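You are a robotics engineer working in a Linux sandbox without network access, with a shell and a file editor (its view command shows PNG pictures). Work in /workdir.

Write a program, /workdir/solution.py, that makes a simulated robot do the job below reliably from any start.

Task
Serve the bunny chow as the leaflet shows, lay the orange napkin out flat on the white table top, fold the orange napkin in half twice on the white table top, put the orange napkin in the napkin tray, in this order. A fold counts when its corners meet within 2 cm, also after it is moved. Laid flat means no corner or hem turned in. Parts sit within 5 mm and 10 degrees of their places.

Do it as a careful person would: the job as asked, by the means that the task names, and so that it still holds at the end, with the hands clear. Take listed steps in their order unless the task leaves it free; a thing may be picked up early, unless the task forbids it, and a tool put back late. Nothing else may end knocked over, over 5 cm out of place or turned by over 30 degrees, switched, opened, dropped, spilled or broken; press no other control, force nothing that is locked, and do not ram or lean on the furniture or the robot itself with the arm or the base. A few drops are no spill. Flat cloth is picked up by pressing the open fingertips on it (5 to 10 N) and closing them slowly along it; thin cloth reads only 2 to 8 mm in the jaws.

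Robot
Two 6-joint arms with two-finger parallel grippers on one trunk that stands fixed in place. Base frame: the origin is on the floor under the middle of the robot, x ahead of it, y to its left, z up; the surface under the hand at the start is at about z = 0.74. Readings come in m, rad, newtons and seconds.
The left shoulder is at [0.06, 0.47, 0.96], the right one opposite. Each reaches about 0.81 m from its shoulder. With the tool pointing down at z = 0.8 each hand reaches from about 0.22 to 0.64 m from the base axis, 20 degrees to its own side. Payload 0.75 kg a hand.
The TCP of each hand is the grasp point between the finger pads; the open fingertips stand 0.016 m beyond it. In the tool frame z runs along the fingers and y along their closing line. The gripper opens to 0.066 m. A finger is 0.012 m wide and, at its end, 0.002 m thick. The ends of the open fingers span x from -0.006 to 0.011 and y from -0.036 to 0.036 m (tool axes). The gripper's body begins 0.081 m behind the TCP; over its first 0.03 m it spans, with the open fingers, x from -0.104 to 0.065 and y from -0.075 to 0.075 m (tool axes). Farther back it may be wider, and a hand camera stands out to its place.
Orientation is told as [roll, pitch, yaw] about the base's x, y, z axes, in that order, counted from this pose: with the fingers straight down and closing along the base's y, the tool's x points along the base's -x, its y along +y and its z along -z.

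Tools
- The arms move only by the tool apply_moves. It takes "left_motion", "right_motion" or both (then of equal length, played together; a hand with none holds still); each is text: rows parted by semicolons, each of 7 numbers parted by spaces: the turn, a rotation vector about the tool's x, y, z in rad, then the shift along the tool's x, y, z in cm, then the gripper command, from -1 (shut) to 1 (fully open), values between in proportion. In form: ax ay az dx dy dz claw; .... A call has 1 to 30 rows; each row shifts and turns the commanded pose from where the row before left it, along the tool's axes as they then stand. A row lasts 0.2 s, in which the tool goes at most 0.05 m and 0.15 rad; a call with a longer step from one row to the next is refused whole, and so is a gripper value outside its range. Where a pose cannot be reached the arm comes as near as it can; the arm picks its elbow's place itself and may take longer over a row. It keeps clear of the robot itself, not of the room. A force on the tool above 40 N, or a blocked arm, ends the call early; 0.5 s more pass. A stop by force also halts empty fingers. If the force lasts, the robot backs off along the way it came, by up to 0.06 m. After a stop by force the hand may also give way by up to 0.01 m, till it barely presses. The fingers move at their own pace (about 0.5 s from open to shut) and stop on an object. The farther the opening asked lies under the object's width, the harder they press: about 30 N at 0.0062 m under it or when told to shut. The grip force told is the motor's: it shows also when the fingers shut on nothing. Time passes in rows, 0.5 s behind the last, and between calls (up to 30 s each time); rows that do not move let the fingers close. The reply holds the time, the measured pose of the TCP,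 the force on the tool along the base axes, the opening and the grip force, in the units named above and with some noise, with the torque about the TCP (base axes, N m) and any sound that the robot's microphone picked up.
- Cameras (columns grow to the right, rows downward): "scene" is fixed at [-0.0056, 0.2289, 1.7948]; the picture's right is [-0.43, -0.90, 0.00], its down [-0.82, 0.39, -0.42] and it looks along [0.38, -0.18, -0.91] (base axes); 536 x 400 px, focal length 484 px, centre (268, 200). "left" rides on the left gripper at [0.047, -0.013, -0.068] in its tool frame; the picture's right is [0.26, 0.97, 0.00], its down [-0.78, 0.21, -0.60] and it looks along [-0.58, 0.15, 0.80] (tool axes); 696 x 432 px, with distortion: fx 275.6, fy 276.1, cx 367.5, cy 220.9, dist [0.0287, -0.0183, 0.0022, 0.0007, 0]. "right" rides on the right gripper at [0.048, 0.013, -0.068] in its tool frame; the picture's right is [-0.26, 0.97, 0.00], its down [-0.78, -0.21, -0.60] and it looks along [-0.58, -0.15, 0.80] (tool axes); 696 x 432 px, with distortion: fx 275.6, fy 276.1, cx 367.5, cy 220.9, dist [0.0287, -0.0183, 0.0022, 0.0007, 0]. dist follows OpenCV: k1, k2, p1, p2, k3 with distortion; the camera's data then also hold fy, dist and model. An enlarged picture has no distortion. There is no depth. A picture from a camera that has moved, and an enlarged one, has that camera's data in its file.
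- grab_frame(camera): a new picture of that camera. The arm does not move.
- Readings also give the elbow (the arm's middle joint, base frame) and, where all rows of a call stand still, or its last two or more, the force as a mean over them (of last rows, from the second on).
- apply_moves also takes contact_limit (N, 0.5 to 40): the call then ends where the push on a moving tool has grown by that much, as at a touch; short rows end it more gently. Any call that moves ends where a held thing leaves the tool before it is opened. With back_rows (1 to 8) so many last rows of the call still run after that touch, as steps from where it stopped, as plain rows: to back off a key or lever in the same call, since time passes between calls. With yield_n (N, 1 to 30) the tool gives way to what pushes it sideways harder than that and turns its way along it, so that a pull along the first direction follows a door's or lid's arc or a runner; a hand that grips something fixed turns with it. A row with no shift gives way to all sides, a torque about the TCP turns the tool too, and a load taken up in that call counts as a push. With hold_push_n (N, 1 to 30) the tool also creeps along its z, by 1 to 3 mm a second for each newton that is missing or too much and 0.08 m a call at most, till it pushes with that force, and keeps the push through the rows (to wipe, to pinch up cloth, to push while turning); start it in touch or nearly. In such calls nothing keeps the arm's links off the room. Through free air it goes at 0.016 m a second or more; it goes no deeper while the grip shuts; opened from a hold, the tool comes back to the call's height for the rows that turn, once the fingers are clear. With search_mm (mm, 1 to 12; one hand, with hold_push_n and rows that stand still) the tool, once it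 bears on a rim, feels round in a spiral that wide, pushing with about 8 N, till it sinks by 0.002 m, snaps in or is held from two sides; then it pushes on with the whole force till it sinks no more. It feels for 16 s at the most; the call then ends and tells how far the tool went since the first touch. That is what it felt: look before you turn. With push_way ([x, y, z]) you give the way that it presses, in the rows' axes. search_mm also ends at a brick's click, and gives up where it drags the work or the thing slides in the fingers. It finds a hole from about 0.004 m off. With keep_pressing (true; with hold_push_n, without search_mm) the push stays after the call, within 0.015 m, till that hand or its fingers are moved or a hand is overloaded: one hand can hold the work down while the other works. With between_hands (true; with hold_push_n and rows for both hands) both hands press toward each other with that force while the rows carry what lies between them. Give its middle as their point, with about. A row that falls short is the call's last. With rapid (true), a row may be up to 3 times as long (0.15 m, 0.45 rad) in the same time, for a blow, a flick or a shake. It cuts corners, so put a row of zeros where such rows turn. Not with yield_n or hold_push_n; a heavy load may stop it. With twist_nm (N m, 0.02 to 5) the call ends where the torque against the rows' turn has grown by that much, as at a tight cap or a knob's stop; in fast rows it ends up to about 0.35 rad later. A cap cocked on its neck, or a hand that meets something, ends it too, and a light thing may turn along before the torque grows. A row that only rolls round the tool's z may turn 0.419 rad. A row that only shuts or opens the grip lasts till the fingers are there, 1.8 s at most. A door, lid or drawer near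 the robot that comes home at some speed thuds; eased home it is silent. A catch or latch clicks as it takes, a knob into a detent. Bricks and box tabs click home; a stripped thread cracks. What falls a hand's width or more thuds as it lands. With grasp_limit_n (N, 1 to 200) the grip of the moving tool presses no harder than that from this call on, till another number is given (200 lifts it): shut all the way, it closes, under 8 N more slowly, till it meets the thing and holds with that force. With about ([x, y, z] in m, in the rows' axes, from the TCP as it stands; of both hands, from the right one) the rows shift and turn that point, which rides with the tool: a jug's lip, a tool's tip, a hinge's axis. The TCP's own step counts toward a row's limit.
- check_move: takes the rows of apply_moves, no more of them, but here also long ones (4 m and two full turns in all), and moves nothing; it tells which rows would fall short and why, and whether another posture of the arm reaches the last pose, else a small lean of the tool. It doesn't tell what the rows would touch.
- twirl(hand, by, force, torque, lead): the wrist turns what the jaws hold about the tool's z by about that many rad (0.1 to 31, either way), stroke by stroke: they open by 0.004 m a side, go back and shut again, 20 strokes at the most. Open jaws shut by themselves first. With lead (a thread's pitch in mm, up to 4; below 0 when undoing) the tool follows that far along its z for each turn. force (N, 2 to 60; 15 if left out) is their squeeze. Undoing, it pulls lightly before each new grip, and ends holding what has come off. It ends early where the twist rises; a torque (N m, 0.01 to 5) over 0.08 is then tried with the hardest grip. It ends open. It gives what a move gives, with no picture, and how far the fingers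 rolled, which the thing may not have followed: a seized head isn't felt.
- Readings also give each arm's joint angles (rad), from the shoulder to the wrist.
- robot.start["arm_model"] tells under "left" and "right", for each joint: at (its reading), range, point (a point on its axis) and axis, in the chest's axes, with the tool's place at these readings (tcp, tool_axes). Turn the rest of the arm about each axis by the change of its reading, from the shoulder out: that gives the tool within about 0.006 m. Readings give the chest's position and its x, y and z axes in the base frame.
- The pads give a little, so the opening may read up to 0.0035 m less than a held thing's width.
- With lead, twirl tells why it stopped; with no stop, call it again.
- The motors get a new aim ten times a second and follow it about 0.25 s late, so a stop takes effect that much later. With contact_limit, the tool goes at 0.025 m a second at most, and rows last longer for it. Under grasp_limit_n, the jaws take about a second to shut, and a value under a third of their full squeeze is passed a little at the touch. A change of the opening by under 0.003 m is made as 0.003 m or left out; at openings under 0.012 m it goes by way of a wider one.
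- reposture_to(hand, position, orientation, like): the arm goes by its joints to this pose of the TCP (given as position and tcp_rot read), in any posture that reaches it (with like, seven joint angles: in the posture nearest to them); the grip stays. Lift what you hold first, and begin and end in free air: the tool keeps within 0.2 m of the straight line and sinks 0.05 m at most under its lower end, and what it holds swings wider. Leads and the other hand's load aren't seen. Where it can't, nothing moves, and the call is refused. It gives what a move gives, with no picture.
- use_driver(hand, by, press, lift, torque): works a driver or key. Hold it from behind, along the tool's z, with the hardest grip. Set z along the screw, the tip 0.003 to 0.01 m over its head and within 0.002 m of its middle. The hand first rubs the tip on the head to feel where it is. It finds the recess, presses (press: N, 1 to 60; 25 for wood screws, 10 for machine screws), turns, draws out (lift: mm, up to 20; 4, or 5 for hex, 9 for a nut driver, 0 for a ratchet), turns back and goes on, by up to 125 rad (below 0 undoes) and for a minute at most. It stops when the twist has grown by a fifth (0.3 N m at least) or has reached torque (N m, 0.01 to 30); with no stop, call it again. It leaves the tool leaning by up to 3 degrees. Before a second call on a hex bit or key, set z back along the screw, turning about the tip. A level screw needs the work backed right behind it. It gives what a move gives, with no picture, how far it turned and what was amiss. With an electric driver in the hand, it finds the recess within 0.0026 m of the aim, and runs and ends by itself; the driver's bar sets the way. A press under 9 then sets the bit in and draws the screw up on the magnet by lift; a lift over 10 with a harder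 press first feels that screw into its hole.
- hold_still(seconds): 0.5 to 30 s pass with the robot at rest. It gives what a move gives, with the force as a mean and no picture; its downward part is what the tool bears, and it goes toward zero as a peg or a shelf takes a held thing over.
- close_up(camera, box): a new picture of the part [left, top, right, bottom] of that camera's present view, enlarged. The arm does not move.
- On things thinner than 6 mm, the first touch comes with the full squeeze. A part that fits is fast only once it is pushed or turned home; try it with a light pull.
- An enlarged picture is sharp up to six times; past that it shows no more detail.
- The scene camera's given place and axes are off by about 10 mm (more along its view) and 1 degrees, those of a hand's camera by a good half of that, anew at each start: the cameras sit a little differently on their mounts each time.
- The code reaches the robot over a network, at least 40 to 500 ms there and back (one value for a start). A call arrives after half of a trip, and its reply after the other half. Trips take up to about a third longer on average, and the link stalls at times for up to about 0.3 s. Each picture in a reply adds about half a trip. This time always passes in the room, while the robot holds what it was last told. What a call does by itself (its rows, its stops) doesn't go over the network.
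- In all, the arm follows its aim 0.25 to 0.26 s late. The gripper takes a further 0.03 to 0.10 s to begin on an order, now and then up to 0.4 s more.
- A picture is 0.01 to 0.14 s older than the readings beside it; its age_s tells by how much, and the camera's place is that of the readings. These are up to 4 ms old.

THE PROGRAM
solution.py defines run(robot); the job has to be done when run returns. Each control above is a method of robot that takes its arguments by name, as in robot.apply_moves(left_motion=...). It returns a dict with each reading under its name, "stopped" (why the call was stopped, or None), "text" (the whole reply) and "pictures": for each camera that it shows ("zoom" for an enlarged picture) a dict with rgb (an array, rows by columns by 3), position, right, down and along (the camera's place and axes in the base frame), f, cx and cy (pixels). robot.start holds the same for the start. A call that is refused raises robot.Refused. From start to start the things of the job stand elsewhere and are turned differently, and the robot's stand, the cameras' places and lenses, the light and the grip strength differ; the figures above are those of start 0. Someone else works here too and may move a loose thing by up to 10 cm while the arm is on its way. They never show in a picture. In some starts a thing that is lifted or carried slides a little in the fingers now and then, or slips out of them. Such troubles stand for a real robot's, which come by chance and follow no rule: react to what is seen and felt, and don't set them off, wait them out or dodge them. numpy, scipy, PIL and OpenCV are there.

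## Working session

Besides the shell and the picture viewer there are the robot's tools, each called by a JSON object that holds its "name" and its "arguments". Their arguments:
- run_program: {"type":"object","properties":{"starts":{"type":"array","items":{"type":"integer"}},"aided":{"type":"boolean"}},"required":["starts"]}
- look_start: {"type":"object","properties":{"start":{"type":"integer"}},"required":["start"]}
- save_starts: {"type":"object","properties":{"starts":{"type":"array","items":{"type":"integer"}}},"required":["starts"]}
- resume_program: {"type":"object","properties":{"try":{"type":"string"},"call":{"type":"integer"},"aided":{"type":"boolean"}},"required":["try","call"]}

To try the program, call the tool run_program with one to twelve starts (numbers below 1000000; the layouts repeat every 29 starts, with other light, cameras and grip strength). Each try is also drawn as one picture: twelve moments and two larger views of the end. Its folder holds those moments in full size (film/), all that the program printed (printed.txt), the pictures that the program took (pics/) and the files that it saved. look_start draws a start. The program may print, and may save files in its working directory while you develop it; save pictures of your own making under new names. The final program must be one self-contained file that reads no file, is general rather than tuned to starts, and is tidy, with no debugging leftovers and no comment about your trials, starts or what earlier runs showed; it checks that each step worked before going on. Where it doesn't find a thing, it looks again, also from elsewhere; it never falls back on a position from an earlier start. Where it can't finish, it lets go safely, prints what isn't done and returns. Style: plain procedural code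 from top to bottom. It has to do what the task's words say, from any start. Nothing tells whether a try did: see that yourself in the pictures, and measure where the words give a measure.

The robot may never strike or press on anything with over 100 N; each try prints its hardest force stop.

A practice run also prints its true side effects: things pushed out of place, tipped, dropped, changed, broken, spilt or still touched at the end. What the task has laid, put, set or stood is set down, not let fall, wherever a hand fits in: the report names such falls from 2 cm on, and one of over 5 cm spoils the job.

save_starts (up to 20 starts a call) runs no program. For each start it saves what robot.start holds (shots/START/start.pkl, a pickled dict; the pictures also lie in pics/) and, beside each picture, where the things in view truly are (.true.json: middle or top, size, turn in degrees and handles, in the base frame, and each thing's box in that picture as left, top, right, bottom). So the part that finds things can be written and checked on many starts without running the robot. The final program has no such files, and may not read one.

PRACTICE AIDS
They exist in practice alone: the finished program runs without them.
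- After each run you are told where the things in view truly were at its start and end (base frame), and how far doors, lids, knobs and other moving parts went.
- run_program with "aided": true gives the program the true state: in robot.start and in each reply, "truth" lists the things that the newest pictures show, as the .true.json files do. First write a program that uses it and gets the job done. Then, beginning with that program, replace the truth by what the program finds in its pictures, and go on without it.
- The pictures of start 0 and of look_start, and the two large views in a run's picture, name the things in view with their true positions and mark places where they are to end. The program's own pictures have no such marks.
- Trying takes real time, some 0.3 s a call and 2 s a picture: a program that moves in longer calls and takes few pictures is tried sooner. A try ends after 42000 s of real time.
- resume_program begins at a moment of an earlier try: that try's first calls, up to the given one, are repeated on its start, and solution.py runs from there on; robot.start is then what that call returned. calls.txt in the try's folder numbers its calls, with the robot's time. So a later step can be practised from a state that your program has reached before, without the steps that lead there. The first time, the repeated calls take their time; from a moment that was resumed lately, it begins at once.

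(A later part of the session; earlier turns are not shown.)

```bash
cd /workdir && cat src/p7_napkin.py
```

```text
# ---------------------------------------------------------------- seeing the napkin

def cloth_map(views, middle, radius, step):
    """A grid of points on the table, and how much each looks like the napkin; NaN where it is not seen."""
    points = at_height(grid(middle - radius, middle + radius, step), TABLE + 0.002)
    like = from_above(views, [likeness(view, "cloth") for view in views], points)
    for name in ("board", "tray"):
        like[distance_to(name, points)[0] < 0.004] = 0.0
    return points[..., :2], like


def find_corners(views, middle, radius, step=0.002):
    """Square corners of the cloth that lie flat on the table, as rows of [x, y, the way inward, score]."""
    half = int(0.04 / step)
    points, like = cloth_map(views, middle, radius + half * step, step)
    like, points = np.nan_to_num(like, nan=0.5), points[half:-half, half:-half]
    offsets, angles, scores = grid((-half * step,) * 2, ((half + 0.5) * step,) * 2, step), np.arange(0, 2 * np.pi, 0.08), []
    for angle in angles:
        u, v = offsets @ way(angle - np.pi / 4), offsets @ way(angle + np.pi / 4)
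        zones = [(like, (np.minimum(u, v) > 0.001) & (np.maximum(u, v) < 0.009))]
        for across, along in ((u, v), (v, u)):
            zones += [(image, (np.abs(across - side) < 0.002) & (np.abs(along - 0.018) < 0.018)) for image, side in ((like, 0.003), (1 - like, -0.003))]
        scores.append(np.prod([cv2.matchTemplate(image, (zone / zone.sum()).astype(np.float32), cv2.TM_CCORR) for image, zone in zones], 0))
    best, inward = np.max(scores, 0), angles[np.argmax(scores, 0)]
    peaks = (best == ndimage.maximum_filter(best, half)) & (best > 0.3)
    return np.c_[points[peaks], inward[peaks], best[peaks]][np.argsort(-best[peaks])]


def see_napkin():
    """Look down on the napkin until all of its outline has been seen.  Gives the pictures, or None."""
    for shift in (None, 0.03, -0.04):
        if shift or JOB["cloth"] is None:
            for hand in HANDS:
                travel(hand, overview_poses(hand, (shift or 0.0) * SIDE[hand])[0])
            JOB["cloth"] = find_cloth(overview(HANDS, shift or 0.0), (0.15, -0.4), (0.8, 0.7))
        if JOB["cloth"] is None:
            continue
        middle = (JOB["cloth"].min(0) + JOB["cloth"].max(0)) / 2
        views, targets = [], [middle + [0.06, -0.03], middle + [-0.06, 0.0]]
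        while targets and len(views) < 5:
            views.append(look_at("left", targets.pop(), 0.35))
            JOB["cloth"] = find_cloth(views, middle - 0.3, middle + 0.3, 0.002)
            if JOB["cloth"] is not None and not targets:
                around = JOB["cloth"] + 0.012 * unit(JOB["cloth"] - JOB["cloth"].mean(0))
                hidden = np.isnan(from_above(views, [likeness(view, "table") for view in views], at_height(around[None], TABLE))[0])
                targets = [around[hidden][hidden.sum() // 2]] if hidden.sum() > 2 else []
        if JOB["cloth"] is not None:
            return views
    return None


DIAGONAL = 0.416


def cloth_box():
    """The middle and the turn of the smallest rectangle around the napkin."""
    middle, _, degrees = cv2.minAreaRect((JOB["cloth"] * 1000).astype(np.float32))
    return np.r_[np.array(middle) / 1000, wrap(np.radians(degrees), np.pi / 2)]


def cloth_share():
    """The share of its full area that the napkin covers."""
    return cv2.contourArea((JOB["cloth"] * 1000).astype(np.float32)) / (1000 * NAPKIN) ** 2


def spread_corners(views):
    """The corners of the spread napkin: far left, near left, near right, far right.
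    For one that is turned in, the middle of the fold stands in with a score of 0."""
    box = cloth_box()
    found, corners = find_corners(views, box[:2], 0.24), []
    for outward in box[2] + np.pi / 4 + np.arange(4) * np.pi / 2:
        out, aside = own_frame(np.r_[box[:2], outward], JOB["cloth"]).T
        tip = JOB["cloth"][out.argmax()]
        near = found[(length(found[:, :2] - tip) < 0.016) & (np.abs(wrap(found[:, 2] - outward - np.pi)) < 0.5)]
        corners.append(near[0] if len(near) else np.r_[JOB["cloth"][(out - 0.25 * np.abs(aside)).argmax()], outward + np.pi, 0.0])
    return np.array(corners)


def blunt_corners():
    """Where the napkin's outline juts out, as rows like those of find_corners: a corner may be turned in there."""
    hull = cv2.approxPolyDP(cv2.convexHull((JOB["cloth"] * 1000).astype(np.float32)), 11, True)[:, 0] / 1000
    inward = unit(np.roll(hull, 1, 0) - hull) + unit(np.roll(hull, -1, 0) - hull)
    return np.c_[hull, heading(inward), 0.1 * length(inward)][length(inward) > 0.7]


def corner_pair(views):
    """Two corners that seem to be the ends of the far hem, by hand, or None."""
    if cloth_share() > 0.6:
        return dict(zip(HANDS, spread_corners(views)[[0, 3]]))
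    found = find_corners(views, JOB["cloth"].mean(0), 0.24)[:8]
    found = np.vstack([found, *(corner for corner in blunt_corners() if (length(found[:, :2] - corner[:2]) > 0.03).all())])
    print('   found', found.round(2).tolist())  #D
    pairs = [(a[3] + b[3] + 6 * min(length(a[:2] - b[:2]), 0.24) + a[1] - b[1] + 5 * (a[0] + b[0]), i, j)
             for i, a in enumerate(found) for j, b in enumerate(found) if a[1] > b[1] and 0.13 < length(a[:2] - b[:2]) < NAPKIN + 0.02]
    return dict(zip(HANDS, found[list(max(pairs)[1:])])) if pairs else None


# ---------------------------------------------------------------- handling the napkin

PINCH = 0.036
LEAN = -0.45


def cloth_pose(hand, point, height, yaw, opening=0.0, lean=0.0):
    """The pose nearest to this lean that reaches this point with this yaw, and its cost.  For a pinch, the fingertips are level."""
    angles = combinations(np.arange(-0.9, 0.91, 0.075) if opening < PINCH / 2 else [0.0], np.arange(-0.9, 0.91, 0.075), [yaw])
    poses = unwound(hand, np.c_[np.tile(at_height(point, TABLE + height), (len(angles), 1)), angles])
    cost = awkwardness(hand, poses, np.full(len(poses), opening), ["heap"]) + (angles[:, :2] - [0, lean]) ** 2 @ [4 + 800 * opening, 4]
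    return poses[cost.argmin()], cost.min()


def holds(hands):
    return all(gap(hand) > 0.001 for hand in hands)


def close_along(openings):
    """Close the fingers slowly to these openings while the hands creep, which keeps them closing evenly against the cloth."""
    rows = int(max(gap(hand) - opening for hand, opening in openings.items()) / 0.006) + 1
    return play({hand: [np.r_[raised(ARM[hand]["goal"], 0.0001 * step), gap(hand) + (opening - gap(hand)) * step / rows]
                        for step in range(1, rows + 1)] for hand, opening in openings.items()})


def gather(poses, openings, rest):
    """Press the open fingertips on the cloth and close them along it to the opening that is to remain: a ridge rises between them."""
    for hand in poses:
        ARM[hand]["opening"] = openings[hand]
    glide({hand: raised(pose, 0.04) for hand, pose in poses.items()}, pace=0.015, grasp_limit_n=200)
    lower(poses, [0.022, 0.01, 0.003])
    for _ in range(3):
        press(poses, V['force'], 0.012)
        print('   touch', *[(str(((where(h) - poses[h]) * 1e3).round()[:3].astype(int)) + ' %.0fN %.0f' % (push_felt(h), gap(h) * 1e3)) for h in poses], end='')  #D
        if close_along(dict.fromkeys(poses, rest)) or max(map(gap, poses)) < rest + 0.004:
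            break
    print(' loose', [round(gap(h) * 1e3) for h in poses], end='')  #D


def shut(hands):
    """Shut the fingers on the ridge between them.  True if all hands hold it."""
    if max(map(gap, hands)) > 0.017:
        close_along(dict.fromkeys(hands, 0.013))
    for _ in range(3):
        play({hand: [np.r_[raised(ARM[hand]["goal"], 0.0001), 0.0]] for hand in hands})
        if all(JOB["reply"][hand + "_grasp_force"] > 15 or gap(hand) < 0.004 for hand in hands):
            break
    print(' gap', [(gap(h), round(JOB['reply'][h + '_grasp_force'])) for h in hands], _, [round((where(h)[2] - TABLE) * 1e3) for h in hands])  #D
    return holds(hands)


def ease_off(hands, height):
    """Raise the pressing fingertips by this much, in small steps."""
    floors = {hand: where(hand)[2] for hand in hands}
    creep({hand: raised(where(hand), height) for hand in hands})
    for _ in range(8):
        low = [hand for hand in hands if where(hand)[2] < floors[hand] + height - 0.001]
        if not low:
            break
        glide({hand: raised(ARM[hand]["goal"], 0.002) for hand in low}, pace=0.002, fine=True)
    print(' lift', [round((where(h)[2] - floors[h]) * 1e3) for h in hands], _, end='')  #D


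def lift_off(hands, height=0.07):
    glide({hand: raised(where(hand), height) for hand in hands}, pace=0.015)
    for hand in hands:
        renew_aim(hand)


def smooth_down(poses, shift=(0.0, 0.0)):
    """Set the pinched cloth down, and stroke the pinch flat with the fingers, which open as the hands go on by this shift."""
    lower(poses, [0.014, 0.003])
    press(poses, 4.0, 0.012)
    steps = np.linspace(0.3, 1, 8)[:, None]
    play({hand: np.r_[ARM[hand]["goal"], 0.0] + steps * np.r_[shift, 0, 0, 0, 0, PINCH + 0.01] for hand in poses})
    lift_off(poses)


def hover(poses):
    """Bring the open hands over these poses; a hand that has none goes out of the way."""
    for hand in HANDS:
        if hand not in poses:
            park(hand)
    for hand in sorted(poses, key=lambda hand: abs(ARM[hand]["goal"][1])):
        travel(hand, raised(backed(poses[hand], 0.06), 0.02), OPENING, skip=["heap"])


def closer_corner(hand, corner):
    """A corner as this hand's own camera shows it; the corner as given if only cloth is seen there, else None."""
    view = look(hand)
    found = find_corners([view], corner[:2], 0.02)
    if len(found) and found[0, 3] > 0.45 and abs(wrap(found[0, 2] - corner[2])) < 0.5:
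        print('   corner', hand, (found[0] - corner).round(3))  #D
        return found[0]
    like = np.nan_to_num(cloth_map([view], corner[:2] + 0.03 * way(corner[2]), 0.01, 0.002)[1], nan=1.0).mean()
    print('   no corner', hand, like, found[:1])  #D
    return corner if like > 0.5 else None


def corner_pose(hand, corner):
    """The pose and cost of a pinch at this corner whose ridge runs about along the hem to the other hand."""
    hem, side = corner[2] + SIDE[hand] * np.pi / 4, corner[2] - SIDE[hand] * np.pi / 4
    plans = []
    for twist in np.arange(-0.6, 0.61, 0.15):
        inset = np.array([0.013, 0.005]) + PINCH / 2 * np.abs([np.sin(twist), np.cos(twist)])
        pose, cost = cloth_pose(hand, corner[:2] + inset @ way(np.array([hem, side])), 0.0, hem + twist, PINCH, LEAN)
        plans.append((pose, cost + 4 * abs(twist)))
    return min(plans, key=lambda plan: plan[1])


def slide(route, opening=0.0):
    """Press the fingertips on the cloth at the first of these poses and slide it along the table through the others."""
    hover(route[0])
    glide({hand: raised(pose, 0.04) for hand, pose in route[0].items()}, pace=0.015, opening=opening)
    lower(route[0], [0.022, 0.012, 0.004])
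    for poses in route[1:]:
        press(poses, 4.0, 0.012)
        glide({hand: raised(pose, 0.003) for hand, pose in poses.items()}, pace=0.01, fine=True)
    lift_off(route[0])


def stroke(start, shift):
    """Draw this point of the cloth along the table, with the hand that reaches it best."""
    plans = []
    for hand in HANDS:
        yaw = bearing(hand, start + shift / 2)
        (first, first_cost), (last, last_cost) = (cloth_pose(hand, point, 0.0, yaw) for point in (start, start + shift))
        plans.append((first_cost + last_cost, hand, first, last))
    cost, hand, first, last = min(plans, key=lambda plan: plan[0])
    print('   stroke', hand, round(cost, 1), first[:2], shift)  #D
    if cost < 100:
        slide([{hand: first}, {hand: last}])


def outward_stroke(hand, corner, inward, pull):
    """The first and last pose of a fingertip that draws this corner outward, from as near to it as the hand reaches."""
    plans = []
    for inset, twist in combinations([0.016, 0.04, 0.07, 0.1], [-0.8, 0.0, 0.8]):
        last, cost = cloth_pose(hand, corner + (inset - pull) * inward, 0.0, bearing(hand, corner) + twist)
        first = last + np.r_[pull * inward, 0, 0, 0, 0]
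        plans.append((cost + strain(hand, first) + 150 * inset, first, last))
    print('   pull', hand, round(min(p[0] for p in plans), 1), round(pull, 3))  #D
    return min(plans, key=lambda plan: plan[0])[1:]


def tighten(corners):
    """Draw the ridges out of the spread napkin: two fingertips pull the ends of its slacker diagonal apart."""
    ends = min(corners[[0, 2]], corners[[1, 3]], key=lambda ends: length(ends[0, :2] - ends[1, :2]) - 0.012 * (ends[:, 3].min() == 0))
    across = ends[1, :2] - ends[0, :2]
    pull = np.clip((DIAGONAL - length(across)) / 2 + 0.004, 0.006, 0.028)
    strokes = {hand: outward_stroke(hand, end[:2], SIDE[hand] * unit(across), pull) for hand, end in zip(HANDS, ends)}
    slide([{hand: strokes[hand][step] for hand in HANDS} for step in (0, 1)])


def pair_poses(place, span, ahead, height, opening=0.0):
    """Both hands, leaning outward, at the ends of a line that runs across this place, so far ahead of it."""
    return {hand: cloth_pose(hand, laid([ahead, SIDE[hand] * span / 2], place), height, place[2] - SIDE[hand] * np.pi / 2, opening, LEAN)[0]
            for hand in HANDS}


def glide_pair(route, pace=0.015):
    glide({hand: [poses[hand] for poses in route] for hand in HANDS}, pace)


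def hands_span():
    return length(where("left")[:2] - where("right")[:2])


def stretch(place, span, ahead, height):
    """Part the hands until the cloth between them holds them back.  Gives the span at which it is just taut."""
    for span in np.arange(span + 0.01, 0.33, 0.01):
        creep(pair_poses(place, span, ahead, height))
        if span - hands_span() > 0.004 or not holds(HANDS):
            break
    return hands_span() - 0.004


def hang_and_lay():
    """Lift the napkin by the two corners in hand, let it hang free and draw it down onto its place."""
    place, span = np.r_[JOB["spot"], 0.0], min(0.22, hands_span())
    glide_pair([{hand: raised(where(hand), 0.04) for hand in HANDS}, pair_poses(place, span, -0.11, 0.31)], 0.02)
    span = stretch(place, span, -0.11, 0.31)
    print('   span', span, [gap(h) for h in HANDS]); nap()  #D
    glide_pair([pair_poses(place, span, ahead, height)
                for ahead, height in ((-0.163, 0.29), (-0.078, 0.188), (0.022, 0.104), (0.128, 0.05))], 0.02)
    glide_pair([pair_poses(place, span, 0.122, 0.02)], 0.01)
    nap()  #D
    smooth_down(pair_poses(place, span, 0.122, 0.0, PINCH / 3), (0.023, 0.0))
    JOB["cloth"] = JOB["spot"] + circle(0.1)


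def take_corners(corners):
    """Pinch these corners, each with its hand.  True if both are held."""
    hover({hand: corner_pose(hand, corners[hand])[0] for hand in HANDS})
    seen = {hand: closer_corner(hand, corners[hand]) for hand in HANDS}
    if any(corner is None for corner in seen.values()):
        return False
    poses = {hand: corner_pose(hand, seen[hand])[0] for hand in HANDS}
    print('   take', poses)  #D
    gather(poses, dict.fromkeys(HANDS, PINCH), 0.013)
    if shut(poses):
        return True
    smooth_down(poses)
    return False


def lay_flat():
    """Spread the napkin on its place.  Gives its corners once it is seen to lie flat, else None."""
    pulls = lifts = 0
    while lifts < 4:
        views = see_napkin()
        if views is None:
            return None
        corners, share = spread_corners(views), cloth_share()
        slack = DIAGONAL - length(corners[:2, :2] - corners[2:, :2]).min()
        nap('LAY share %.3f slack %.0f %s' % (share, slack * 1e3, corners[:, 3].round(2))); topmap('lay', views, cloth_box()[:2], marks=corners[:, :2])  #D
        if corners[:, 3].min() > 0 and share > 0.935 - 0.007 * pulls and slack < 0.01 + 0.002 * pulls:
            JOB["offsets"] = stripe_offsets(views)
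            return corners
        if share > 0.8 and pulls < 4:
            pulls += 1
            tighten(corners)
            continue
        pair, pulls, lifts = corner_pair(views), 0, lifts + 1
        if pair is None:
            return None
        print('   pair', [pair[h].round(3) for h in HANDS])  #D
        hand = max(HANDS, key=lambda hand: corner_pose(hand, pair[hand])[1])
        if corner_pose(hand, pair[hand])[1] > 3:
            start = pair[hand][:2] + 0.02 * way(pair[hand][2])
            stroke(start, np.clip(JOB["spot"] + [0.05, SIDE[hand] * 0.12] - start, -0.08, 0.08))
        elif take_corners(pair):
            hang_and_lay()
    return None
```

```bash
cd /workdir && cat src/p8_fold.py src/p9_run.py
```

```text
# ---------------------------------------------------------------- folding

# The napkin is pinched along its middle and lifted, so that its halves hang together; then it is laid down, crease first.
# The way down: how far the fingertips have gone on, their height, and the hand's tilt.
LAYING = np.array([(0.0, 0.162, 0.15), (0.015, 0.135, 0.2), (0.06, 0.115, 0.3), (0.11, 0.075, 0.45), (0.15, 0.03, 0.6), (0.18, 0.012, 0.65)])
ENTERING = np.array([(-0.15, 0.175, 0.1), (-0.09, 0.145, 0.2), (-0.03, 0.11, 0.3), (0.025, 0.07, 0.45), (0.05, 0.04, 0.55), (0.06, 0.022, 0.6)])
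LEAVING = np.array([(0.016, 0.02, -0.08), (0.018, 0.06, -0.35)])
TRAY_LEVEL = 0.011
# The woven stripes: their spacing, and how far the first two lie from the narrow and from the wide margin's hem.
STRIPE = 0.0339
MARGINS = (0.007, 0.016, 0.041, 0.05)
V = dict(force=7.0, ridge1=(0.044, 0.013, 0), ridge2=(0.06, 0.028, 0.004), lean2=0.17, tilt2=0.48, insets1=(0.018, 0.018), insets2=(0.016, 0.018), regrip=(0.034, 0.3, 0.012))


def tipped(pose, forward, angle):
    """This pose, with the hand leaning over in this direction."""
    angles = Rotation.from_matrix(spin(angle * np.r_[-forward[1], forward[0], 0.0]) @ attitude(pose) @ DOWN).as_euler("xyz")
    return np.r_[pose[:3], pose[3:] + wrap(angles - pose[3:])]


def route_of(grip, forward, steps):
    """The poses of a hand that goes from this grip through these steps of [ahead, height, tilt]."""
    return np.array([tipped(grip + np.r_[ahead * forward, height, 0, 0, 0], forward, tilt) for ahead, height, tilt in steps])


def route_cost(hand, route, skip=()):
    return awkwardness(hand, np.array(route), np.full(len(route), 0.024), ["heap", *skip]).sum()


def stripe_offsets(views):
    """How far the middle of the spread napkin lies from its middle stripe, ahead and to the left: it is towards the wider margin."""
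    corners, offsets = spread_corners(views)[:, :2], []
    paleness = [np.where(view["free"], -view["hue"][..., 1], np.nan) for view in views]
    for sides in ([[0, 3], [1, 2]], [[0, 1], [3, 2]]):
        hems = np.linspace(corners[sides][:, 0], corners[sides][:, 1], 60)
        hems = JOB["cloth"][length(hems[..., None, :] - JOB["cloth"]).argmin(-1)]
        inward = unit(hems[:, ::-1] - hems)
        pale = [np.nanmean(from_above(views, paleness, at_height(hems + inset * inward, TABLE + 0.002)), 0) for inset in MARGINS]
        wide = (pale[1] + pale[3] - pale[0] - pale[2]) @ [1, -1]
        print('   stripes', (pale[1] + pale[3] - pale[0] - pale[2]).round(2), end='')  #D
        offsets.append(np.sign(wide) * (MARGINS[1] - MARGINS[0]) / 2)
    return offsets


def middle_of_side(hand, side, offset):
    """Look at a side of the napkin, given as [x, y, direction], with this hand's own camera.  Gives it anew,
    at the hem beside the cloth's middle, and the length of cloth that a ridge has already taken up there."""
    view = look(hand)
    along, inward = np.arange(-0.095, 0.0955, 0.001), np.arange(-0.025, 0.065, 0.001)
    points = at_height(laid(combinations(along, -SIDE[hand] * inward), side), TABLE + 0.002).reshape(len(along), -1, 3)
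    like, flanks = from_above([view], [likeness(view, "cloth")], points), np.abs(np.abs(along) - 0.03) < 0.012
    if np.isnan(like[flanks]).all(0).any():
        return np.r_[side[:3], 0.0]
    hem = inward[0] + 0.001 * (1 - np.nanmean(like[flanks], 0)).sum()
    paleness = np.where(like > 0.5, from_above([view], [-view["hue"][..., 1]], points), np.nan)[:, (inward > hem + 0.006) & (inward < hem + 0.036)]
    paleness = ndimage.gaussian_filter1d(np.nan_to_num(paleness - np.nanmean(paleness)).mean(1), 2.0)
    guesses = combinations(np.arange(-0.02, 0.0205, 0.001), np.arange(0.0, 0.032, 0.002))
    stripes = guesses[:, :1] - offset + STRIPE * np.arange(-2, 3) - guesses[:, 1:] / 2 * np.sign(np.arange(-2, 3))
    scores = np.interp(stripes, along, paleness) @ [0.5, 1, 0.7, 1, 0.5] - 10 * np.abs(guesses[:, 0])
    ahead, taken = guesses[scores.argmax()]
    print('   middle', hand, 'ahead %.0f taken %.0f hem %.0f score %.2f' % (ahead * 1e3, taken * 1e3, hem * 1e3, scores.max())); sidemap(view, points, stripes[scores.argmax()], hem)  #D
    return np.r_[laid([ahead, -SIDE[hand] * hem], side), side[2], taken]


def lay_down(routes, forward):
    """Draw the hanging napkin down along these routes, let go of its crease and slip the fingers off it."""
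    glide({hand: route[:2] for hand, route in routes.items()}, pace=0.015)
    stack('   hang'); snap('hang', at=np.mean([where(h)[:3] for h in routes], 0) - [0, 0, .07], rad=.2)  #D
    glide({hand: route[2:4] for hand, route in routes.items()}, pace=0.015)
    glide({hand: route[4:] for hand, route in routes.items()}, pace=0.012)
    stack('   low %s %s' % ([round((where(h)[2] - TABLE) * 1e3) for h in routes], [gap(h) for h in routes]))  #D
    set_opening(routes, 0.02, 2)
    glide({hand: route_of(route[-1], forward, LEAVING) for hand, route in routes.items()}, pace=0.012)
    for hand in routes:
        renew_aim(hand)
    stack('   off')  #D
    JOB["cloth"] = np.mean([route[-1, :2] for route in routes.values()], 0) - 0.055 * forward + circle(0.1)


def ridge_pose(hand, point, yaw, layers):
    """A hand, leaning outward, with its fingers closing along this direction.  Over the narrow strip its long side is turned outward."""
    facing, lean = (1, -0.15) if layers == 1 else (-1, V['lean2'])
    return unwound(hand, [*point, TABLE, 0.0, lean, yaw - facing * SIDE[hand] * np.pi / 2])


def ridge_grips(sides, layers):
    """The poses in which the hands pinch a ridge that runs between the middles of these sides."""
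    yaw, insets = heading(sides["left"][:2] - sides["right"][:2]) - np.pi / 2, V['insets%d' % layers]
    return {hand: ridge_pose(hand, laid([0.0, -SIDE[hand] * inset], sides[hand]), yaw, layers) for hand, inset in zip(HANDS, insets)}


def take_middle(sides, layers):
    """Pinch the napkin at the middles of these sides.  Gives the grips, or None."""
    hover(ridge_grips(sides, layers))
    sides = {hand: middle_of_side(hand, sides[hand], JOB["offsets"][layers - 1]) for hand in HANDS}
    grips, (opening, rest, lift) = ridge_grips(sides, layers), V['ridge%d' % layers]
    gather(grips, {hand: max(opening - sides[hand][3], rest) for hand in HANDS}, rest)
    stack('   gathered')  #D
    if lift: ease_off(HANDS, lift)
    held = shut(HANDS)
    stack('   pinched')  #D
    if held:
        return grips
    smooth_down(grips)
    return None


def fold(corners, layers):
    """Both hands take the middles of the napkin's sides, lift it, and lay it down towards the robot."""
    sides = {hand: np.r_[(near + far) / 2, heading(far - near)] for hand, (near, far) in zip(HANDS, corners[[[1, 0], [2, 3]], :2])}
    stack('FOLD %d' % layers, -way(sides['left'][2]))  #D
    grips, routes = take_middle(sides, layers), {}
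    if grips is None:
        return False
    span = length(grips["left"][:2] - grips["right"][:2])
    hang = np.array([np.clip(JOB["spot"][0] + 0.15, 0.515, 0.53), np.clip(corners[:, 1].mean(), -0.02, JOB["spot"][1])])
    for hand in HANDS:
        over = ridge_pose(hand, hang + [0.0, SIDE[hand] * span / 2], 0.0, layers)
        routes[hand] = np.vstack([raised(grips[hand], LAYING[0, 1]), route_of(over, way(np.pi), LAYING * [1, 1, 1 if layers == 1 else V['tilt2']])])
    print('   cost', [round(route_cost(h, [grips[h], *routes[h]])) for h in routes], *[g.round(2) for g in grips.values()])  #D
    lay_down(routes, way(np.pi))
    return True


def turn_strip():
    """Turn the once folded napkin a quarter round on the table, its crease to the left, with a fingertip of each hand."""
    start, end = cloth_box(), np.r_[JOB["spot"][0], min(JOB["spot"][1], 0.0), -np.pi / 2]
    places = np.linspace(start, end, 7)
    slide([{hand: cloth_pose(hand, laid([0.0, SIDE[hand] * 0.12], place), 0.0, place[2] + np.pi / 2)[0] for hand in HANDS} for place in places])
    JOB["cloth"] = end[:2] + circle(0.1)


def lies_in_layers(layers):
    """Look at the napkin.  Gives its corners if it lies as a clean rectangle of so many layers, else None."""
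    views = see_napkin()
    if views is None:
        return None
    corners = spread_corners(views)
    sides = np.sort(length(corners[:, :2] - np.roll(corners[:, :2], 1, 0)))
    excess = sides - NAPKIN / np.repeat([min(layers, 2), max(layers / 2, 1)], 2)
    nap('L%d share %.3f %s %s' % (layers, cloth_share(), corners[:, 3].round(2), (excess * 1e3).round())); topmap('L%d' % layers, views, cloth_box()[:2], marks=corners[:, :2])  #D
    return corners if excess.min() > -0.03 and excess.max() < 0.016 and 0.88 < layers * cloth_share() < 1.08 else None


def plan_carry(corners):
    """The grip on the middle of the last crease, the route from there into the tray, and the way in."""
    outward = unit((corners[[1, 2]] - corners[[0, 3]])[:, :2].sum(0))
    opening, tilt, inset = V['regrip']
    point, plans = corners[:, :2].mean(0) + (0.0735 - inset) * outward, []
    for across, entry in combinations([-np.pi / 2, np.pi / 2], PLACE["tray"][2] + np.arange(4) * np.pi / 2):
        grip, swing = unwound("left", [*point, TABLE, 0.0, 0.0, heading(outward) + across]), wrap(entry - heading(outward))
        route = route_of(np.r_[PLACE["tray"][:2], grip[2:5], grip[5] + swing], way(entry), ENTERING)
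        route = np.vstack([route_of(grip, outward, [(0.0, 0.18, 0.1)]), route])
        grip = raised(tipped(grip, outward, tilt), opening / 2 * tilt)
        wound = np.abs(route[:, 5] - bearing("left", route)).max() > 2.8
        plans.append((route_cost("left", [grip, *route], ["tray"]) + 100 * wound + 20 * length(route[1, :2] - point), grip, route, way(entry)))
    print('   carry costs', [round(p[0]) for p in plans], PLACE['tray'])  #D
    return min(plans, key=lambda plan: plan[0])[1:]


def see_in_tray():
    """Look into the tray.  Gives the outline of the napkin there, or None."""
    views = [look_at("left", PLACE["tray"][:2] + [ahead, 0.0], 0.33) for ahead in (0.02, -0.06)]
    measure(views[1], "tray", 0.0)
    points = at_height(grid(PLACE["tray"][:2] - 0.18, PLACE["tray"][:2] + 0.18, 0.002), TABLE + TRAY_LEVEL)
    JOB["cloth"] = largest_piece(np.nan_to_num(from_above(views, [likeness(view, "cloth on wood") for view in views], points)) > 0.5, points)
    topmap('tray', views, PLACE['tray'], .16, marks=[] if JOB['cloth'] is None else JOB['cloth'][::15]); rel('TRAY')  #D
    return JOB["cloth"]


def square_in_tray():
    """Slide the napkin under two fingertips until it lies within the tray's rim.  True once it is seen to."""
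    for tries_left in (3, 2, 1, 0):
        if see_in_tray() is None:
            return False
        box, reach = cloth_box(), np.abs(own_frame(PLACE["tray"], JOB["cloth"])).max()
        print('   in tray', own_frame(PLACE['tray'], box[:2]).round(3), np.degrees(wrap(PLACE["tray"][2] - box[2], np.pi / 2)).round(), reach.round(3))  #D
        if reach < 0.092 or not tries_left:
            return reach < 0.1
        start = np.r_[at_height(box, TABLE + TRAY_LEVEL), 0.0, 0.0, 0.0]
        end = np.r_[at_height(PLACE["tray"], TABLE + TRAY_LEVEL), 0.0, 0.0, wrap(PLACE["tray"][2] - box[2], np.pi / 2)]
        slide([{"left": pose} for pose in np.linspace(start, end, 3)], OPENING)


def put_in_tray():
    """Take the folded napkin by its last crease, which keeps its layers together, and draw it into the tray."""
    hand = "left"
    measure(look_at(hand, PLACE["tray"], 0.3), "tray", 0.14)
    corners = lies_in_layers(4)
    if corners is None:
        return False
    grip, route, entry = plan_carry(corners)
    hover({hand: grip})
    glide({hand: raised(grip, 0.04)}, pace=0.015, opening=V['regrip'][0])
    lower({hand: grip}, [0.022, 0.01, 0.003])
    press([hand], 3.0, 0.006)
    stack('   astride'); snap('astride', 'left')  #D
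    if not shut([hand]):
        smooth_down({hand: grip})
        return False
    stack('   gripped'); snap('gripped', 'left')  #D
    lay_down({hand: route}, entry)
    return square_in_tray()


# ---------------------------------------------------------------- the job

NAPKIN_STEPS = ("napkin laid flat", "first fold", "second fold", "napkin in the tray")


def serve_all():
    """Look over the table and put the parts on the board in the leaflet's order.  True if all sit there."""
    views = survey(0.0) or survey(0.03) or survey(-0.04)
    if not views:
        return False
    find_things(views[:6])
    JOB["home"] = PLACE["board"].copy()
    draw_out_board()
    for name in SEATS:
        JOB['tag'] = name  #D
        if not serve(name):
            return False
        JOB["done"].append(name)
    checkpoint('served')  #D
    return True


def fold_twice():
    """Spread the napkin and fold it twice.  Gives the direction of the last fold, or None."""
    JOB["done"] = list(SEATS)
    corners = lay_flat()
    if corners is None:
        return None
    JOB["done"].append("napkin laid flat")
    JOB['Q'] = corners; checkpoint('flat')  #D
    return fold_flat(corners)


def fold_flat(corners):
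    if not fold(corners, 1) or lies_in_layers(2) is None:
        return False
    JOB["done"].append("first fold")
    checkpoint('f1')  #D
    turn_strip()
    corners = lies_in_layers(2)
    JOB['Q'] = corners; checkpoint('turned')  #D
    return corners is not None and fold(corners, 2)


def do_napkin():
    JOB["spot"] = napkin_spot()
    print('NAPKIN spot', JOB['spot'], JOB['edge'], PLACE.get('leaflet'), PLACE['tray'])  #D
    make_room()
    checkpoint('room')  #D
    if not fold_twice():
        return
    JOB["done"].append("second fold")
    checkpoint('f2')  #D
    if put_in_tray():
        JOB["done"].append("napkin in the tray")
    checkpoint('tray')  #D
    if slide_board(JOB["home"]):
        JOB["done"].append("board back in its place")


def run(robot):
    begin(robot)
    for hand in HANDS:
        renew_aim(hand)
    if serve_all():
        do_napkin()
    for hand in HANDS:
        park(hand)
    missing = [step for step in (*SEATS, *NAPKIN_STEPS, "board back in its place") if step not in JOB["done"]]
    if missing:
        print("Not done:", ", ".join(missing))
```

```bash
cd /workdir && cat src/p1_arms.py src/p4_room.py src/p6_board.py
```

```text
"""Serve the bunny chow, spread the napkin, fold it twice and put it in its tray.

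Lengths are in metres, angles in radians.  A pose of a hand is
[x, y, z, roll, pitch, yaw], with x, y, z the point between its fingertips.
"""
import cv2
import numpy as np
from scipy import ndimage
from scipy.optimize import least_squares
from scipy.spatial.transform import Rotation

HANDS = ("left", "right")
SIDE = {"left": 1.0, "right": -1.0}
TABLE = 0.74
OPENING = 0.066
TIP = np.array([0.0035, 0.0, 0.016])
DOWN = np.diag([-1.0, 1.0, -1.0])
FLANGE = np.array([[0.0, 0.0, 1.0], [0.0, 1.0, 0.0], [-1.0, 0.0, 0.0]])
UPPER_ARM, ELBOW_BEND, FOREARM, WRIST = np.hypot(0.3, 0.06), np.arctan2(0.06, 0.3), 0.3, 0.2
JOINT_LOW = np.array([-2.9, -1.7, 0.2, -2.0, 0.22, -2.9])
JOINT_HIGH = np.array([2.9, 1.15, 2.95, 2.0, 2.1, 2.9])
# A first guess of how far each joint trails its command when it runs backward and forward.
TRAIL = np.array([[-0.002, -0.015, -0.008, -0.002, -0.005, -0.002], [0.002, 0.0, 0.0, 0.002, 0.0, 0.002]])

JOB = {}     # the robot, its last reply and the steps that are done
ARM = {}     # for each hand: its calibration and what it was last told
PLACE = {}   # for each thing: [x, y, yaw], as last seen
LEVEL = {}   # for each thing that is not on the table top itself: the height of its underside


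# ---------------------------------------------------------------- geometry

def turn(axis, angle):
    """Rotation matrices about the x (0), y (1) or z (2) axis."""
    angle = np.asarray(angle, float)
    i, j = (axis + 1) % 3, (axis + 2) % 3
    m = np.zeros(angle.shape + (3, 3))
    m[..., axis, axis] = 1.0
    m[..., i, i] = m[..., j, j] = np.cos(angle)
    m[..., j, i] = np.sin(angle)
    m[..., i, j] = -np.sin(angle)
    return m


def spin(vector):
    return Rotation.from_rotvec(vector).as_matrix()


def spin_of(matrix):
    return Rotation.from_matrix(matrix).as_rotvec()


def wrap(angle, period=2 * np.pi):
    return (angle + period / 2) % period - period / 2


def length(v):
    return np.linalg.norm(v, axis=-1)


def unit(v):
    return v / np.maximum(length(v), 1e-9)[..., None]


def heading(v):
    return np.arctan2(v[..., 1], v[..., 0])


def way(angle):
    return np.stack([np.cos(angle), np.sin(angle)], -1)


def at_height(xy, z):
    xy = np.asarray(xy, float)[..., :2]
    return np.concatenate([xy, np.broadcast_to(z, xy.shape[:-1])[..., None]], -1)


def attitude(pose):
    """The tool's axes (as columns) at these poses."""
    return turn(2, pose[..., 5]) @ turn(1, pose[..., 4]) @ turn(0, pose[..., 3]) @ DOWN


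def make_pose(hand, point, axes):
    """The pose with this point and these axes, its yaw on the turn the wrist can take."""
    pose = np.r_[point, Rotation.from_matrix(axes @ DOWN).as_euler("xyz")]
    outward = bearing(hand, point)
    pose[5] = outward + wrap(pose[5] - outward)
    return pose


def raised(pose, by):
    return pose + np.array([0, 0, by, 0, 0, 0])


def other(hand):
    return "right" if hand == "left" else "left"


# ---------------------------------------------------------------- arms

def bearing(hand, point):
    return heading(np.asarray(point)[..., :2] - ARM[hand]["shoulder"][:2])


def forward(hand, q):
    """TCP and tool axes for these joint angles."""
    waist = turn(2, q[..., 0])
    upper = waist @ turn(1, q[..., 1] + ELBOW_BEND)
    fore = waist @ turn(1, q[..., 1] + q[..., 2] - np.pi / 2)
    axes = fore @ turn(0, q[..., 3]) @ turn(1, q[..., 4]) @ turn(0, q[..., 5]) @ FLANGE
    tcp = UPPER_ARM * upper[..., 2] + FOREARM * fore[..., 0] + WRIST * axes[..., 2]
    return ARM[hand]["shoulder"] + tcp, axes


def inverse(hand, tcp, axes, longest=UPPER_ARM + FOREARM - 1e-4):
    """Joint angles, elbow up; a pose beyond reach gives the arm stretched towards it."""
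    w = tcp - WRIST * axes[..., 2] - ARM[hand]["shoulder"]
    span = np.minimum(length(w), longest)
    rise = np.arctan2(length(w[..., :2]), w[..., 2])
    upper = rise - np.arccos((UPPER_ARM ** 2 + span ** 2 - FOREARM ** 2) / (2 * UPPER_ARM * span))
    fore = np.arctan2(UPPER_ARM * np.cos(upper) - span * np.cos(rise),
                      span * np.sin(rise) - UPPER_ARM * np.sin(upper))
    m = np.swapaxes(turn(2, heading(w)) @ turn(1, fore), -1, -2) @ axes @ FLANGE.T
    return np.stack([heading(w), upper - ELBOW_BEND, fore - upper + ELBOW_BEND + np.pi / 2,
                     np.arctan2(m[..., 1, 0], -m[..., 2, 0]), np.arccos(np.clip(m[..., 0, 0], -1, 1)),
                     np.arctan2(m[..., 0, 1], m[..., 0, 2])], -1)


def joints_for(hand, pose):
    """The joint readings at which the fingertips truly are at this pose."""
    fault, axes = ARM[hand]["fault"], attitude(pose)
    return inverse(hand, pose[..., :3] - axes @ TIP - fault[6:9], axes, 0.602) - fault[:6]


def true_tool(hand, q, fault):
    """True TCP and axes at these readings.  A fault holds the six joint offsets,
    the shift of the arm's foot, and the shift and turn of the hand's camera."""
    tcp, axes = forward(hand, q + fault[:6])
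    return tcp + fault[6:9], axes


def reachable(hand, pose):
    q = joints_for(hand, pose)
    bend = q[..., 2] + ARM[hand]["fault"][2]
    return ((q > JOINT_LOW) & (q < JOINT_HIGH)).all(-1) & (bend > 0.46)


def read_tool(hand, reply):
    angles = np.r_[0.0, 0.0, 0.0, reply[hand + "_tcp_rot"]]
    return np.array(reply[hand + "_position"], float), attitude(angles)


def read_joints(hand):
    return inverse(hand, *read_tool(hand, JOB["reply"]))


def where(hand):
    """The pose at which the fingertips are now."""
    tcp, axes = true_tool(hand, read_joints(hand), ARM[hand]["fault"])
    return make_pose(hand, tcp + axes @ TIP, axes)


def gap(hand):
    return JOB["reply"][hand + "_finger_gap"]


def begin(robot):
    for state in (JOB, ARM, PLACE, LEVEL):
        state.clear()
    JOB.update(robot=robot, reply=robot.start, done=[])
    for hand in HANDS:
        tcp, axes = read_tool(hand, robot.start)
        picture = robot.start["pictures"][hand]
        shoulder = np.add(robot.start["chest position"], robot.start["arm_model"][hand]["point"][1])
        ARM[hand] = dict(shoulder=shoulder, fault=np.zeros(15), lead=np.zeros(6), trail=TRAIL.copy(), aim=(tcp, axes),
                         opening=gap(hand), white=None, drifted=True,
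                         mount=(axes.T @ (picture["position"] - tcp), axes.T @ camera_axes(picture)))
        ARM[hand]["goal"] = where(hand)


def learn_trail(hand, commands, before):
    """Note how far the joints that ran in this move trail their commands."""
    q = read_joints(hand)
    last_step = commands[-1] - commands[max(len(commands) - 4, 0)]
    for trail, sign in zip(ARM[hand]["trail"], (-1, 1)):
        ran = (sign * (q - before) > 0.008) & (sign * last_step > 0.003)
        trail += 0.35 * np.clip(commands[-1] - q - trail, -0.015, 0.015) * ran


def play(paths, **options):
    """Run rows of [pose, opening] for one or both hands.  True if nothing stopped them."""
    count = max(len(path) for path in paths.values())
    for first in range(0, count, 30):
        motions, commands = {}, {}
        for hand, path in paths.items():
            arm = ARM[hand]
            part = np.asarray(path)[np.minimum(np.arange(first, min(first + 30, count)), len(path) - 1)]
            commands[hand] = np.vstack([inverse(hand, *arm["aim"]), joints_for(hand, part[:, :6]) + arm["lead"]])
            aims = [arm["aim"], *zip(*forward(hand, commands[hand][1:]))]
            rows = [np.r_[spin_of(a.T @ b), a.T @ (q - p) * 100, np.clip(2 * opening / OPENING - 1, -1, 1)]
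                    for (p, a), (q, b), opening in zip(aims, aims[1:], part[:, 6])]
            motions[hand + "_motion"] = ";".join(" ".join("%.5f" % v for v in row) for row in rows)
            arm.update(aim=aims[-1], goal=part[-1, :6], opening=part[-1, 6])
        before = {hand: read_joints(hand) for hand in paths}
        reply = JOB["reply"] = JOB["robot"].apply_moves(**motions, **options)
        for hand in paths:
            if reply["stopped"] or "hold_push_n" in options or any(key.startswith(hand + " hand") for key in reply):
                ARM[hand].update(aim=read_tool(hand, reply), goal=where(hand), lead=np.zeros(6), drifted=True)
            else:
                learn_trail(hand, commands[hand], before[hand])
        if reply["stopped"]:
            return False
    return True


def line(start, end, count, opening):
    """Rows from one pose to another that set off and arrive gently."""
    s = np.arange(1, count + 1) / count
    s = 0.5 * s + 0.25 * (1 - np.cos(np.pi * s))
    return np.c_[start + s[:, None] * (end - start), np.full(count, opening)]


def glide(routes, pace=0.03, opening=None, fine=False, **options):
    """Take the hands together through their lists of poses, by pace per row.
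    A fine move keeps the lead that was learnt against the joints' friction."""
    routes = {hand: np.vstack([ARM[hand]["goal"], route]) for hand, route in routes.items()}
    paths = {hand: [] for hand in routes}
    for leg in range(max(len(route) for route in routes.values()) - 1):
        ends = {hand: route[np.minimum([leg, leg + 1], len(route) - 1)] for hand, route in routes.items()}
        count = max(max(length(b[:3] - a[:3]) / pace, length(b[3:] - a[3:]) / min(0.1, 5 * pace))
                    for a, b in ends.values())
        for hand, (a, b) in ends.items():
            width = ARM[hand]["opening"] if opening is None else opening
            paths[hand].extend(line(a, b, int(count) + 1, width))
    if not fine:
        for hand in routes:
            ARM[hand]["lead"] = np.zeros(6)
    return play(paths, **options)


def creep(poses, pace=0.008):
    """A short, exact move: the command runs ahead of each joint by as much as that joint will trail it."""
    for hand, pose in poses.items():
        arm, q = ARM[hand], read_joints(hand)
        to_go, lag = joints_for(hand, pose) - q, inverse(hand, *arm["aim"]) - q
        back, forth = 0.7 * arm["trail"] + 0.3 * arm["trail"].mean(0)
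        lead = np.where(to_go > 0.0015, np.maximum(lag, forth), np.where(to_go < -0.0015, np.minimum(lag, back), lag))
        arm["lead"] = np.clip(lead, -0.06, 0.06)
    return glide(poses, pace, fine=True)


def trim(hands, within, tries=3):
    """Correct these hands sideways, at the height they have got to."""
    for _ in range(tries):
        misses = {hand: where(hand) - ARM[hand]["goal"] for hand in hands}
        astray = {hand: raised(ARM[hand]["goal"], miss[2]) for hand, miss in misses.items()
                  if length(miss[:2]) > within or length(wrap(miss[3:])) > 0.02}
        if not astray:
            return
        creep(astray)


def renew_aim(hand):
    """After a touch the commanded pose is known only roughly: set it anew, in free air."""
    arm = ARM[hand]
    if arm["drifted"]:
        tcp, axes = arm["aim"]
        try:
            JOB["reply"] = JOB["robot"].reposture_to(
                hand=hand, position=tcp.tolist(), like=JOB["reply"][hand + "_joint angles"],
                orientation=Rotation.from_matrix(axes @ DOWN).as_euler("xyz").tolist())
            arm["drifted"] = False
        except JOB["robot"].Refused:
            pass


def set_opening(hands, opening, rows=1, **options):
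    """Move the fingers to this opening in so many rows, with the hands still."""
    steps = np.arange(1, rows + 1) / rows
    return play({hand: [np.r_[ARM[hand]["goal"], gap(hand) + s * (opening - gap(hand))] for s in steps]
                 for hand in hands}, **options)


def rest_pose(hand):
    return np.array([0.3, 0.46 * SIDE[hand], 1.0, 0.0, 0.0, 0.0])


# ---------------------------------------------------------------- keeping clear

# The hand's body as boxes of (x from, x to, half y, back from, back to), counted from the fingertips.
HAND_BOXES = ((-0.04, 0.028, 0.078, 0.088, 0.122), (0.028, 0.062, 0.024, 0.085, 0.11),
              (-0.12, -0.04, 0.027, 0.11, 0.155), (-0.043, 0.025, 0.04, 0.13, 0.21))
DECK_FRONT, DECK_TOP = 0.165, 0.89


def hand_points(opening):
    """Points on the hand's surface in the tool's axes, the fingers' ends left out."""
    points = [(x, sign * (opening / 2 + y), -back) for back in (0.008, 0.018, 0.03, 0.045, 0.06, 0.075)
              for x in (-0.005 - 0.4 * back, 0.0, 0.005 + 0.26 * back)
              for y in (0.09 * back, 0.002 + min(0.42 * back, 0.028)) for sign in (-1, 1)]
    for low, high, half, *backs in HAND_BOXES:
        points += [(x, y, -back) for x in np.linspace(low, high, 3) for y in np.linspace(-half, half, 2 + int(half / 0.015))
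                   for back in backs]
    return np.array(points)


def clearance(poses, points, skip=()):
    """For each pose, how near these points of the hand come to anything."""
    points = poses[..., None, :3] + points @ np.swapaxes(attitude(poses), -1, -2)
    gaps = [points[..., 2] - TABLE + 0.012, np.maximum(points[..., 0] - DECK_FRONT + 0.01, points[..., 2] - DECK_TOP)]
    gaps += [np.maximum(*distance_to(name, points)) for name in PLACE if name in SIZE and name not in skip]
    if "leaflet" in PLACE:
        aside = np.abs(own_frame(PLACE["leaflet"], points)[..., 1]) - LEAFLET_HALF
        gaps.append(np.max([0.9 * before_leaflet(points), aside, points[..., 2] - TABLE - LEAFLET_HEIGHT], 0) - 0.004)
    return np.min(gaps, 0).min(-1)


def unwound(hand, poses):
    """These poses, with each yaw on the turn that the wrist can take."""
    poses, outward = np.array(poses, float), bearing(hand, poses)
    poses[..., 5] = outward + wrap(poses[..., 5] - outward)
    return poses


def strain(hand, poses):
    """0 where the arm is at ease, rising to 1 near its limits and to 100 beyond them."""
    q = joints_for(hand, poses)
    room = np.minimum(q - JOINT_LOW, JOINT_HIGH - q).min(-1)
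    return np.where(reachable(hand, poses), np.maximum(np.clip(1 - room / 0.2, 0, 1), np.clip(2 - q[..., 2] / 0.4, 0, 1)), 100.0)


def backed(poses, by):
    """These poses, drawn back along the fingers."""
    poses = np.array(poses, float)
    poses[..., :3] -= by * attitude(poses)[..., 2]
    return poses


def combinations(*choices):
    return np.stack(np.meshgrid(*choices, indexing="ij"), -1).reshape(-1, len(choices))


def travel(hand, goal, opening=None, load=None, skip=(), pace=0.03):
    """Go to a pose over whatever lies between; load holds points of what the hand carries."""
    start = ARM[hand]["goal"]
    points = np.vstack([hand_points(OPENING if load is None else gap(hand)), [[0, 0, 0]] if load is None else load])
    best = (-1.0, None)
    for height, pull in combinations(max(start[2], goal[2]) + np.arange(0, 0.15, 0.015), [0.0, 0.1]):
        first, last = np.r_[start[:2], height, start[3:]], np.r_[goal[:2], height, goal[3:]]
        middle = (first + last) / 2
        middle[0] = max(middle[0] - pull, min(middle[0], 0.32))
        room = clearance(np.vstack([np.linspace(first, middle, 12)[1:], np.linspace(middle, last, 12)[:-1]]), points, skip).min()
        if room > best[0] + 0.003:
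            best = (room, [first, middle, last, goal] if pull else [first, last, goal])
        if room > 0.028:
            break
    return glide({hand: best[1]}, pace, opening)


def park(hand):
    if length(ARM[hand]["goal"] - rest_pose(hand)) > 0.01:
        travel(hand, rest_pose(hand))


def view_pose(hand, target, distance, yaw=None):
    """A clear pose from which the hand's camera looks down on this point as steeply as it can."""
    target = at_height(target, TABLE)
    yaw = bearing(hand, target) / 2 if yaw is None else yaw
    angles = combinations([-0.3, 0.0, 0.3], np.arange(-0.7, 0.55, 0.1), yaw + np.arange(-1.2, 1.3, 0.3))
    poses = unwound(hand, aim_camera(hand, target, distance, angles))
    eyes, _ = camera_at(hand, poses[:, :3], attitude(poses), ARM[hand]["fault"])
    cost = (length(unit(eyes - target)[:, :2]) * 3 + np.abs(angles[:, 0]) + np.abs(angles[:, 2] - yaw) * 0.4 + strain(hand, poses)
            + 50 * (clearance(poses, hand_points(OPENING)) < 0.035) + 50 * (poses[:, 2] < TABLE + 0.09))
    return poses[cost.argmin()]


def nearer_hand(point):
    return "left" if point[1] > 0.05 else "right"


def look_at(hand, target, distance, **carrying):
    park(other(hand))
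    travel(hand, view_pose(hand, target, distance), **(carrying or {"opening": OPENING}))
    return look(hand)


# ---------------------------------------------------------------- touching down

def push_felt(hand):
    return JOB["reply"][hand + "_wrist_force"][2] - ARM[hand]["idle"]


def lower(poses, heights):
    """Come down to these poses through these heights, noting at the first what force is felt in free air."""
    for step, height in enumerate(heights):
        creep({hand: raised(pose, height) for hand, pose in poses.items()}, pace=0.012)
        if not step:
            for hand in poses:
                ARM[hand]["idle"] = JOB["reply"][hand + "_wrist_force"][2]


def press(hands, force, deepest=0.004):
    """Lean the shoulders on until the hands push down with this force, or have sunk that far below their goals."""
    for _ in range(8):
        weak = [hand for hand in hands if push_felt(hand) < force - 1 and where(hand)[2] > ARM[hand]["goal"][2] - deepest]
        if not weak:
            return
        for hand in weak:
            ARM[hand]["lead"][1] += np.clip((force - push_felt(hand)) / 700, 0.002, 0.012)
        play({hand: [np.r_[ARM[hand]["goal"], ARM[hand]["opening"]]] * 2 for hand in weak})


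# ---------------------------------------------------------------- making room for the napkin

NAPKIN = 0.298


def napkin_spot():
    """The middle of the place where the napkin is to be spread: before the leaflet, beside the tray."""
    farthest = PLACE["leaflet"][0] if "leaflet" in PLACE else JOB["edge"] + 0.41
    x = min(max(JOB["edge"] + 0.185, 0.42), farthest - 0.185)
    return np.array([max(x, 0.365), min(0.03, outline("tray")[:, 1].min() - 0.19)])


def see_board():
    """Measure the board, looking farther around where it has been moved."""
    hand = nearer_hand(PLACE["board"])
    for distance, reach in ((0.3, 0.04), (0.36, 0.14)):
        view = look_at(hand, PLACE["board"], distance)
        if measure(view, "board", 0.0) or measure(view, "board", reach):
            return True
    return False


def push_poses(hand, sign):
    """Leaning poses with both fingertips at the side of the board from which it is pushed to the left (1) or right (-1)."""
    yaw = PLACE["board"][2]
    push = sign * np.pi / 2 + wrap(yaw - sign * np.pi / 2, np.pi / 2)
    touch = PLACE["board"][:2] - SIZE["board"][int(abs(np.cos(push - yaw)) < 0.7)] * way(push)
    return unwound(hand, [[*touch, TABLE + 0.007, 0.0, -lean * np.cos(flip), push + flip]
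                          for lean in np.arange(0.2, 1.05, 0.1) for flip in (0.0, np.pi)])


def slide_board(target):
    """Push the board, with what is on it, sideways to this point.  True once it is seen there."""
    for _ in range(8):
        if not see_board():
            return False
        ahead, aside = np.clip(target[:2] - PLACE["board"][:2], -0.06, 0.06)
        print('   slide', PLACE['board'], target)  #D
        if abs(aside) < 0.012:
            return True
        sign, plans = np.sign(aside), []
        before = np.array([0, -0.014 * sign, 0, 0, 0, 0])
        after = np.array([np.clip(ahead, -0.2 * abs(aside), 0.2 * abs(aside)), aside, 0, 0, 0, 0])
        for hand in HANDS:
            poses = push_poses(hand, sign)
            cost = (awkwardness(hand, poses, np.full(len(poses), OPENING), ["board", "heap"]) + np.abs(poses[:, 4])
                    + strain(hand, poses + before) + strain(hand, poses + after))
            plans.append((cost.min(), hand, cost.argmin()))
        cost, hand, choice = min(plans)
        if cost > 100:
            return False
        planned = push_poses(hand, sign)[choice]
        print('   push', hand, planned, cost)  #D
        park(other(hand))
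        travel(hand, raised(planned + before, 0.06), OPENING)
        measure(look(hand), "board", 0.14)
        pose = push_poses(hand, sign)[choice]
        if length(pose[:2] - planned[:2]) < 0.015:
            lower({hand: pose + before}, [0.03, 0.012, 0.0])
            creep({hand: pose + after}, pace=0.005)
            creep({hand: raised(pose + after + before, 0.008)})
            glide({hand: raised(pose + after + before, 0.07)}, pace=0.012, fine=True)
            renew_aim(hand)
            settle("board", PLACE["board"] + after[:3])
    return False


def make_room():
    """Push the board to the right until the napkin has room beside it."""
    excess = outline("board")[:, 1].max() - (JOB["spot"][1] - 0.195)
    return excess < 0.012 or slide_board(PLACE["board"][:2] - [0, excess])
```

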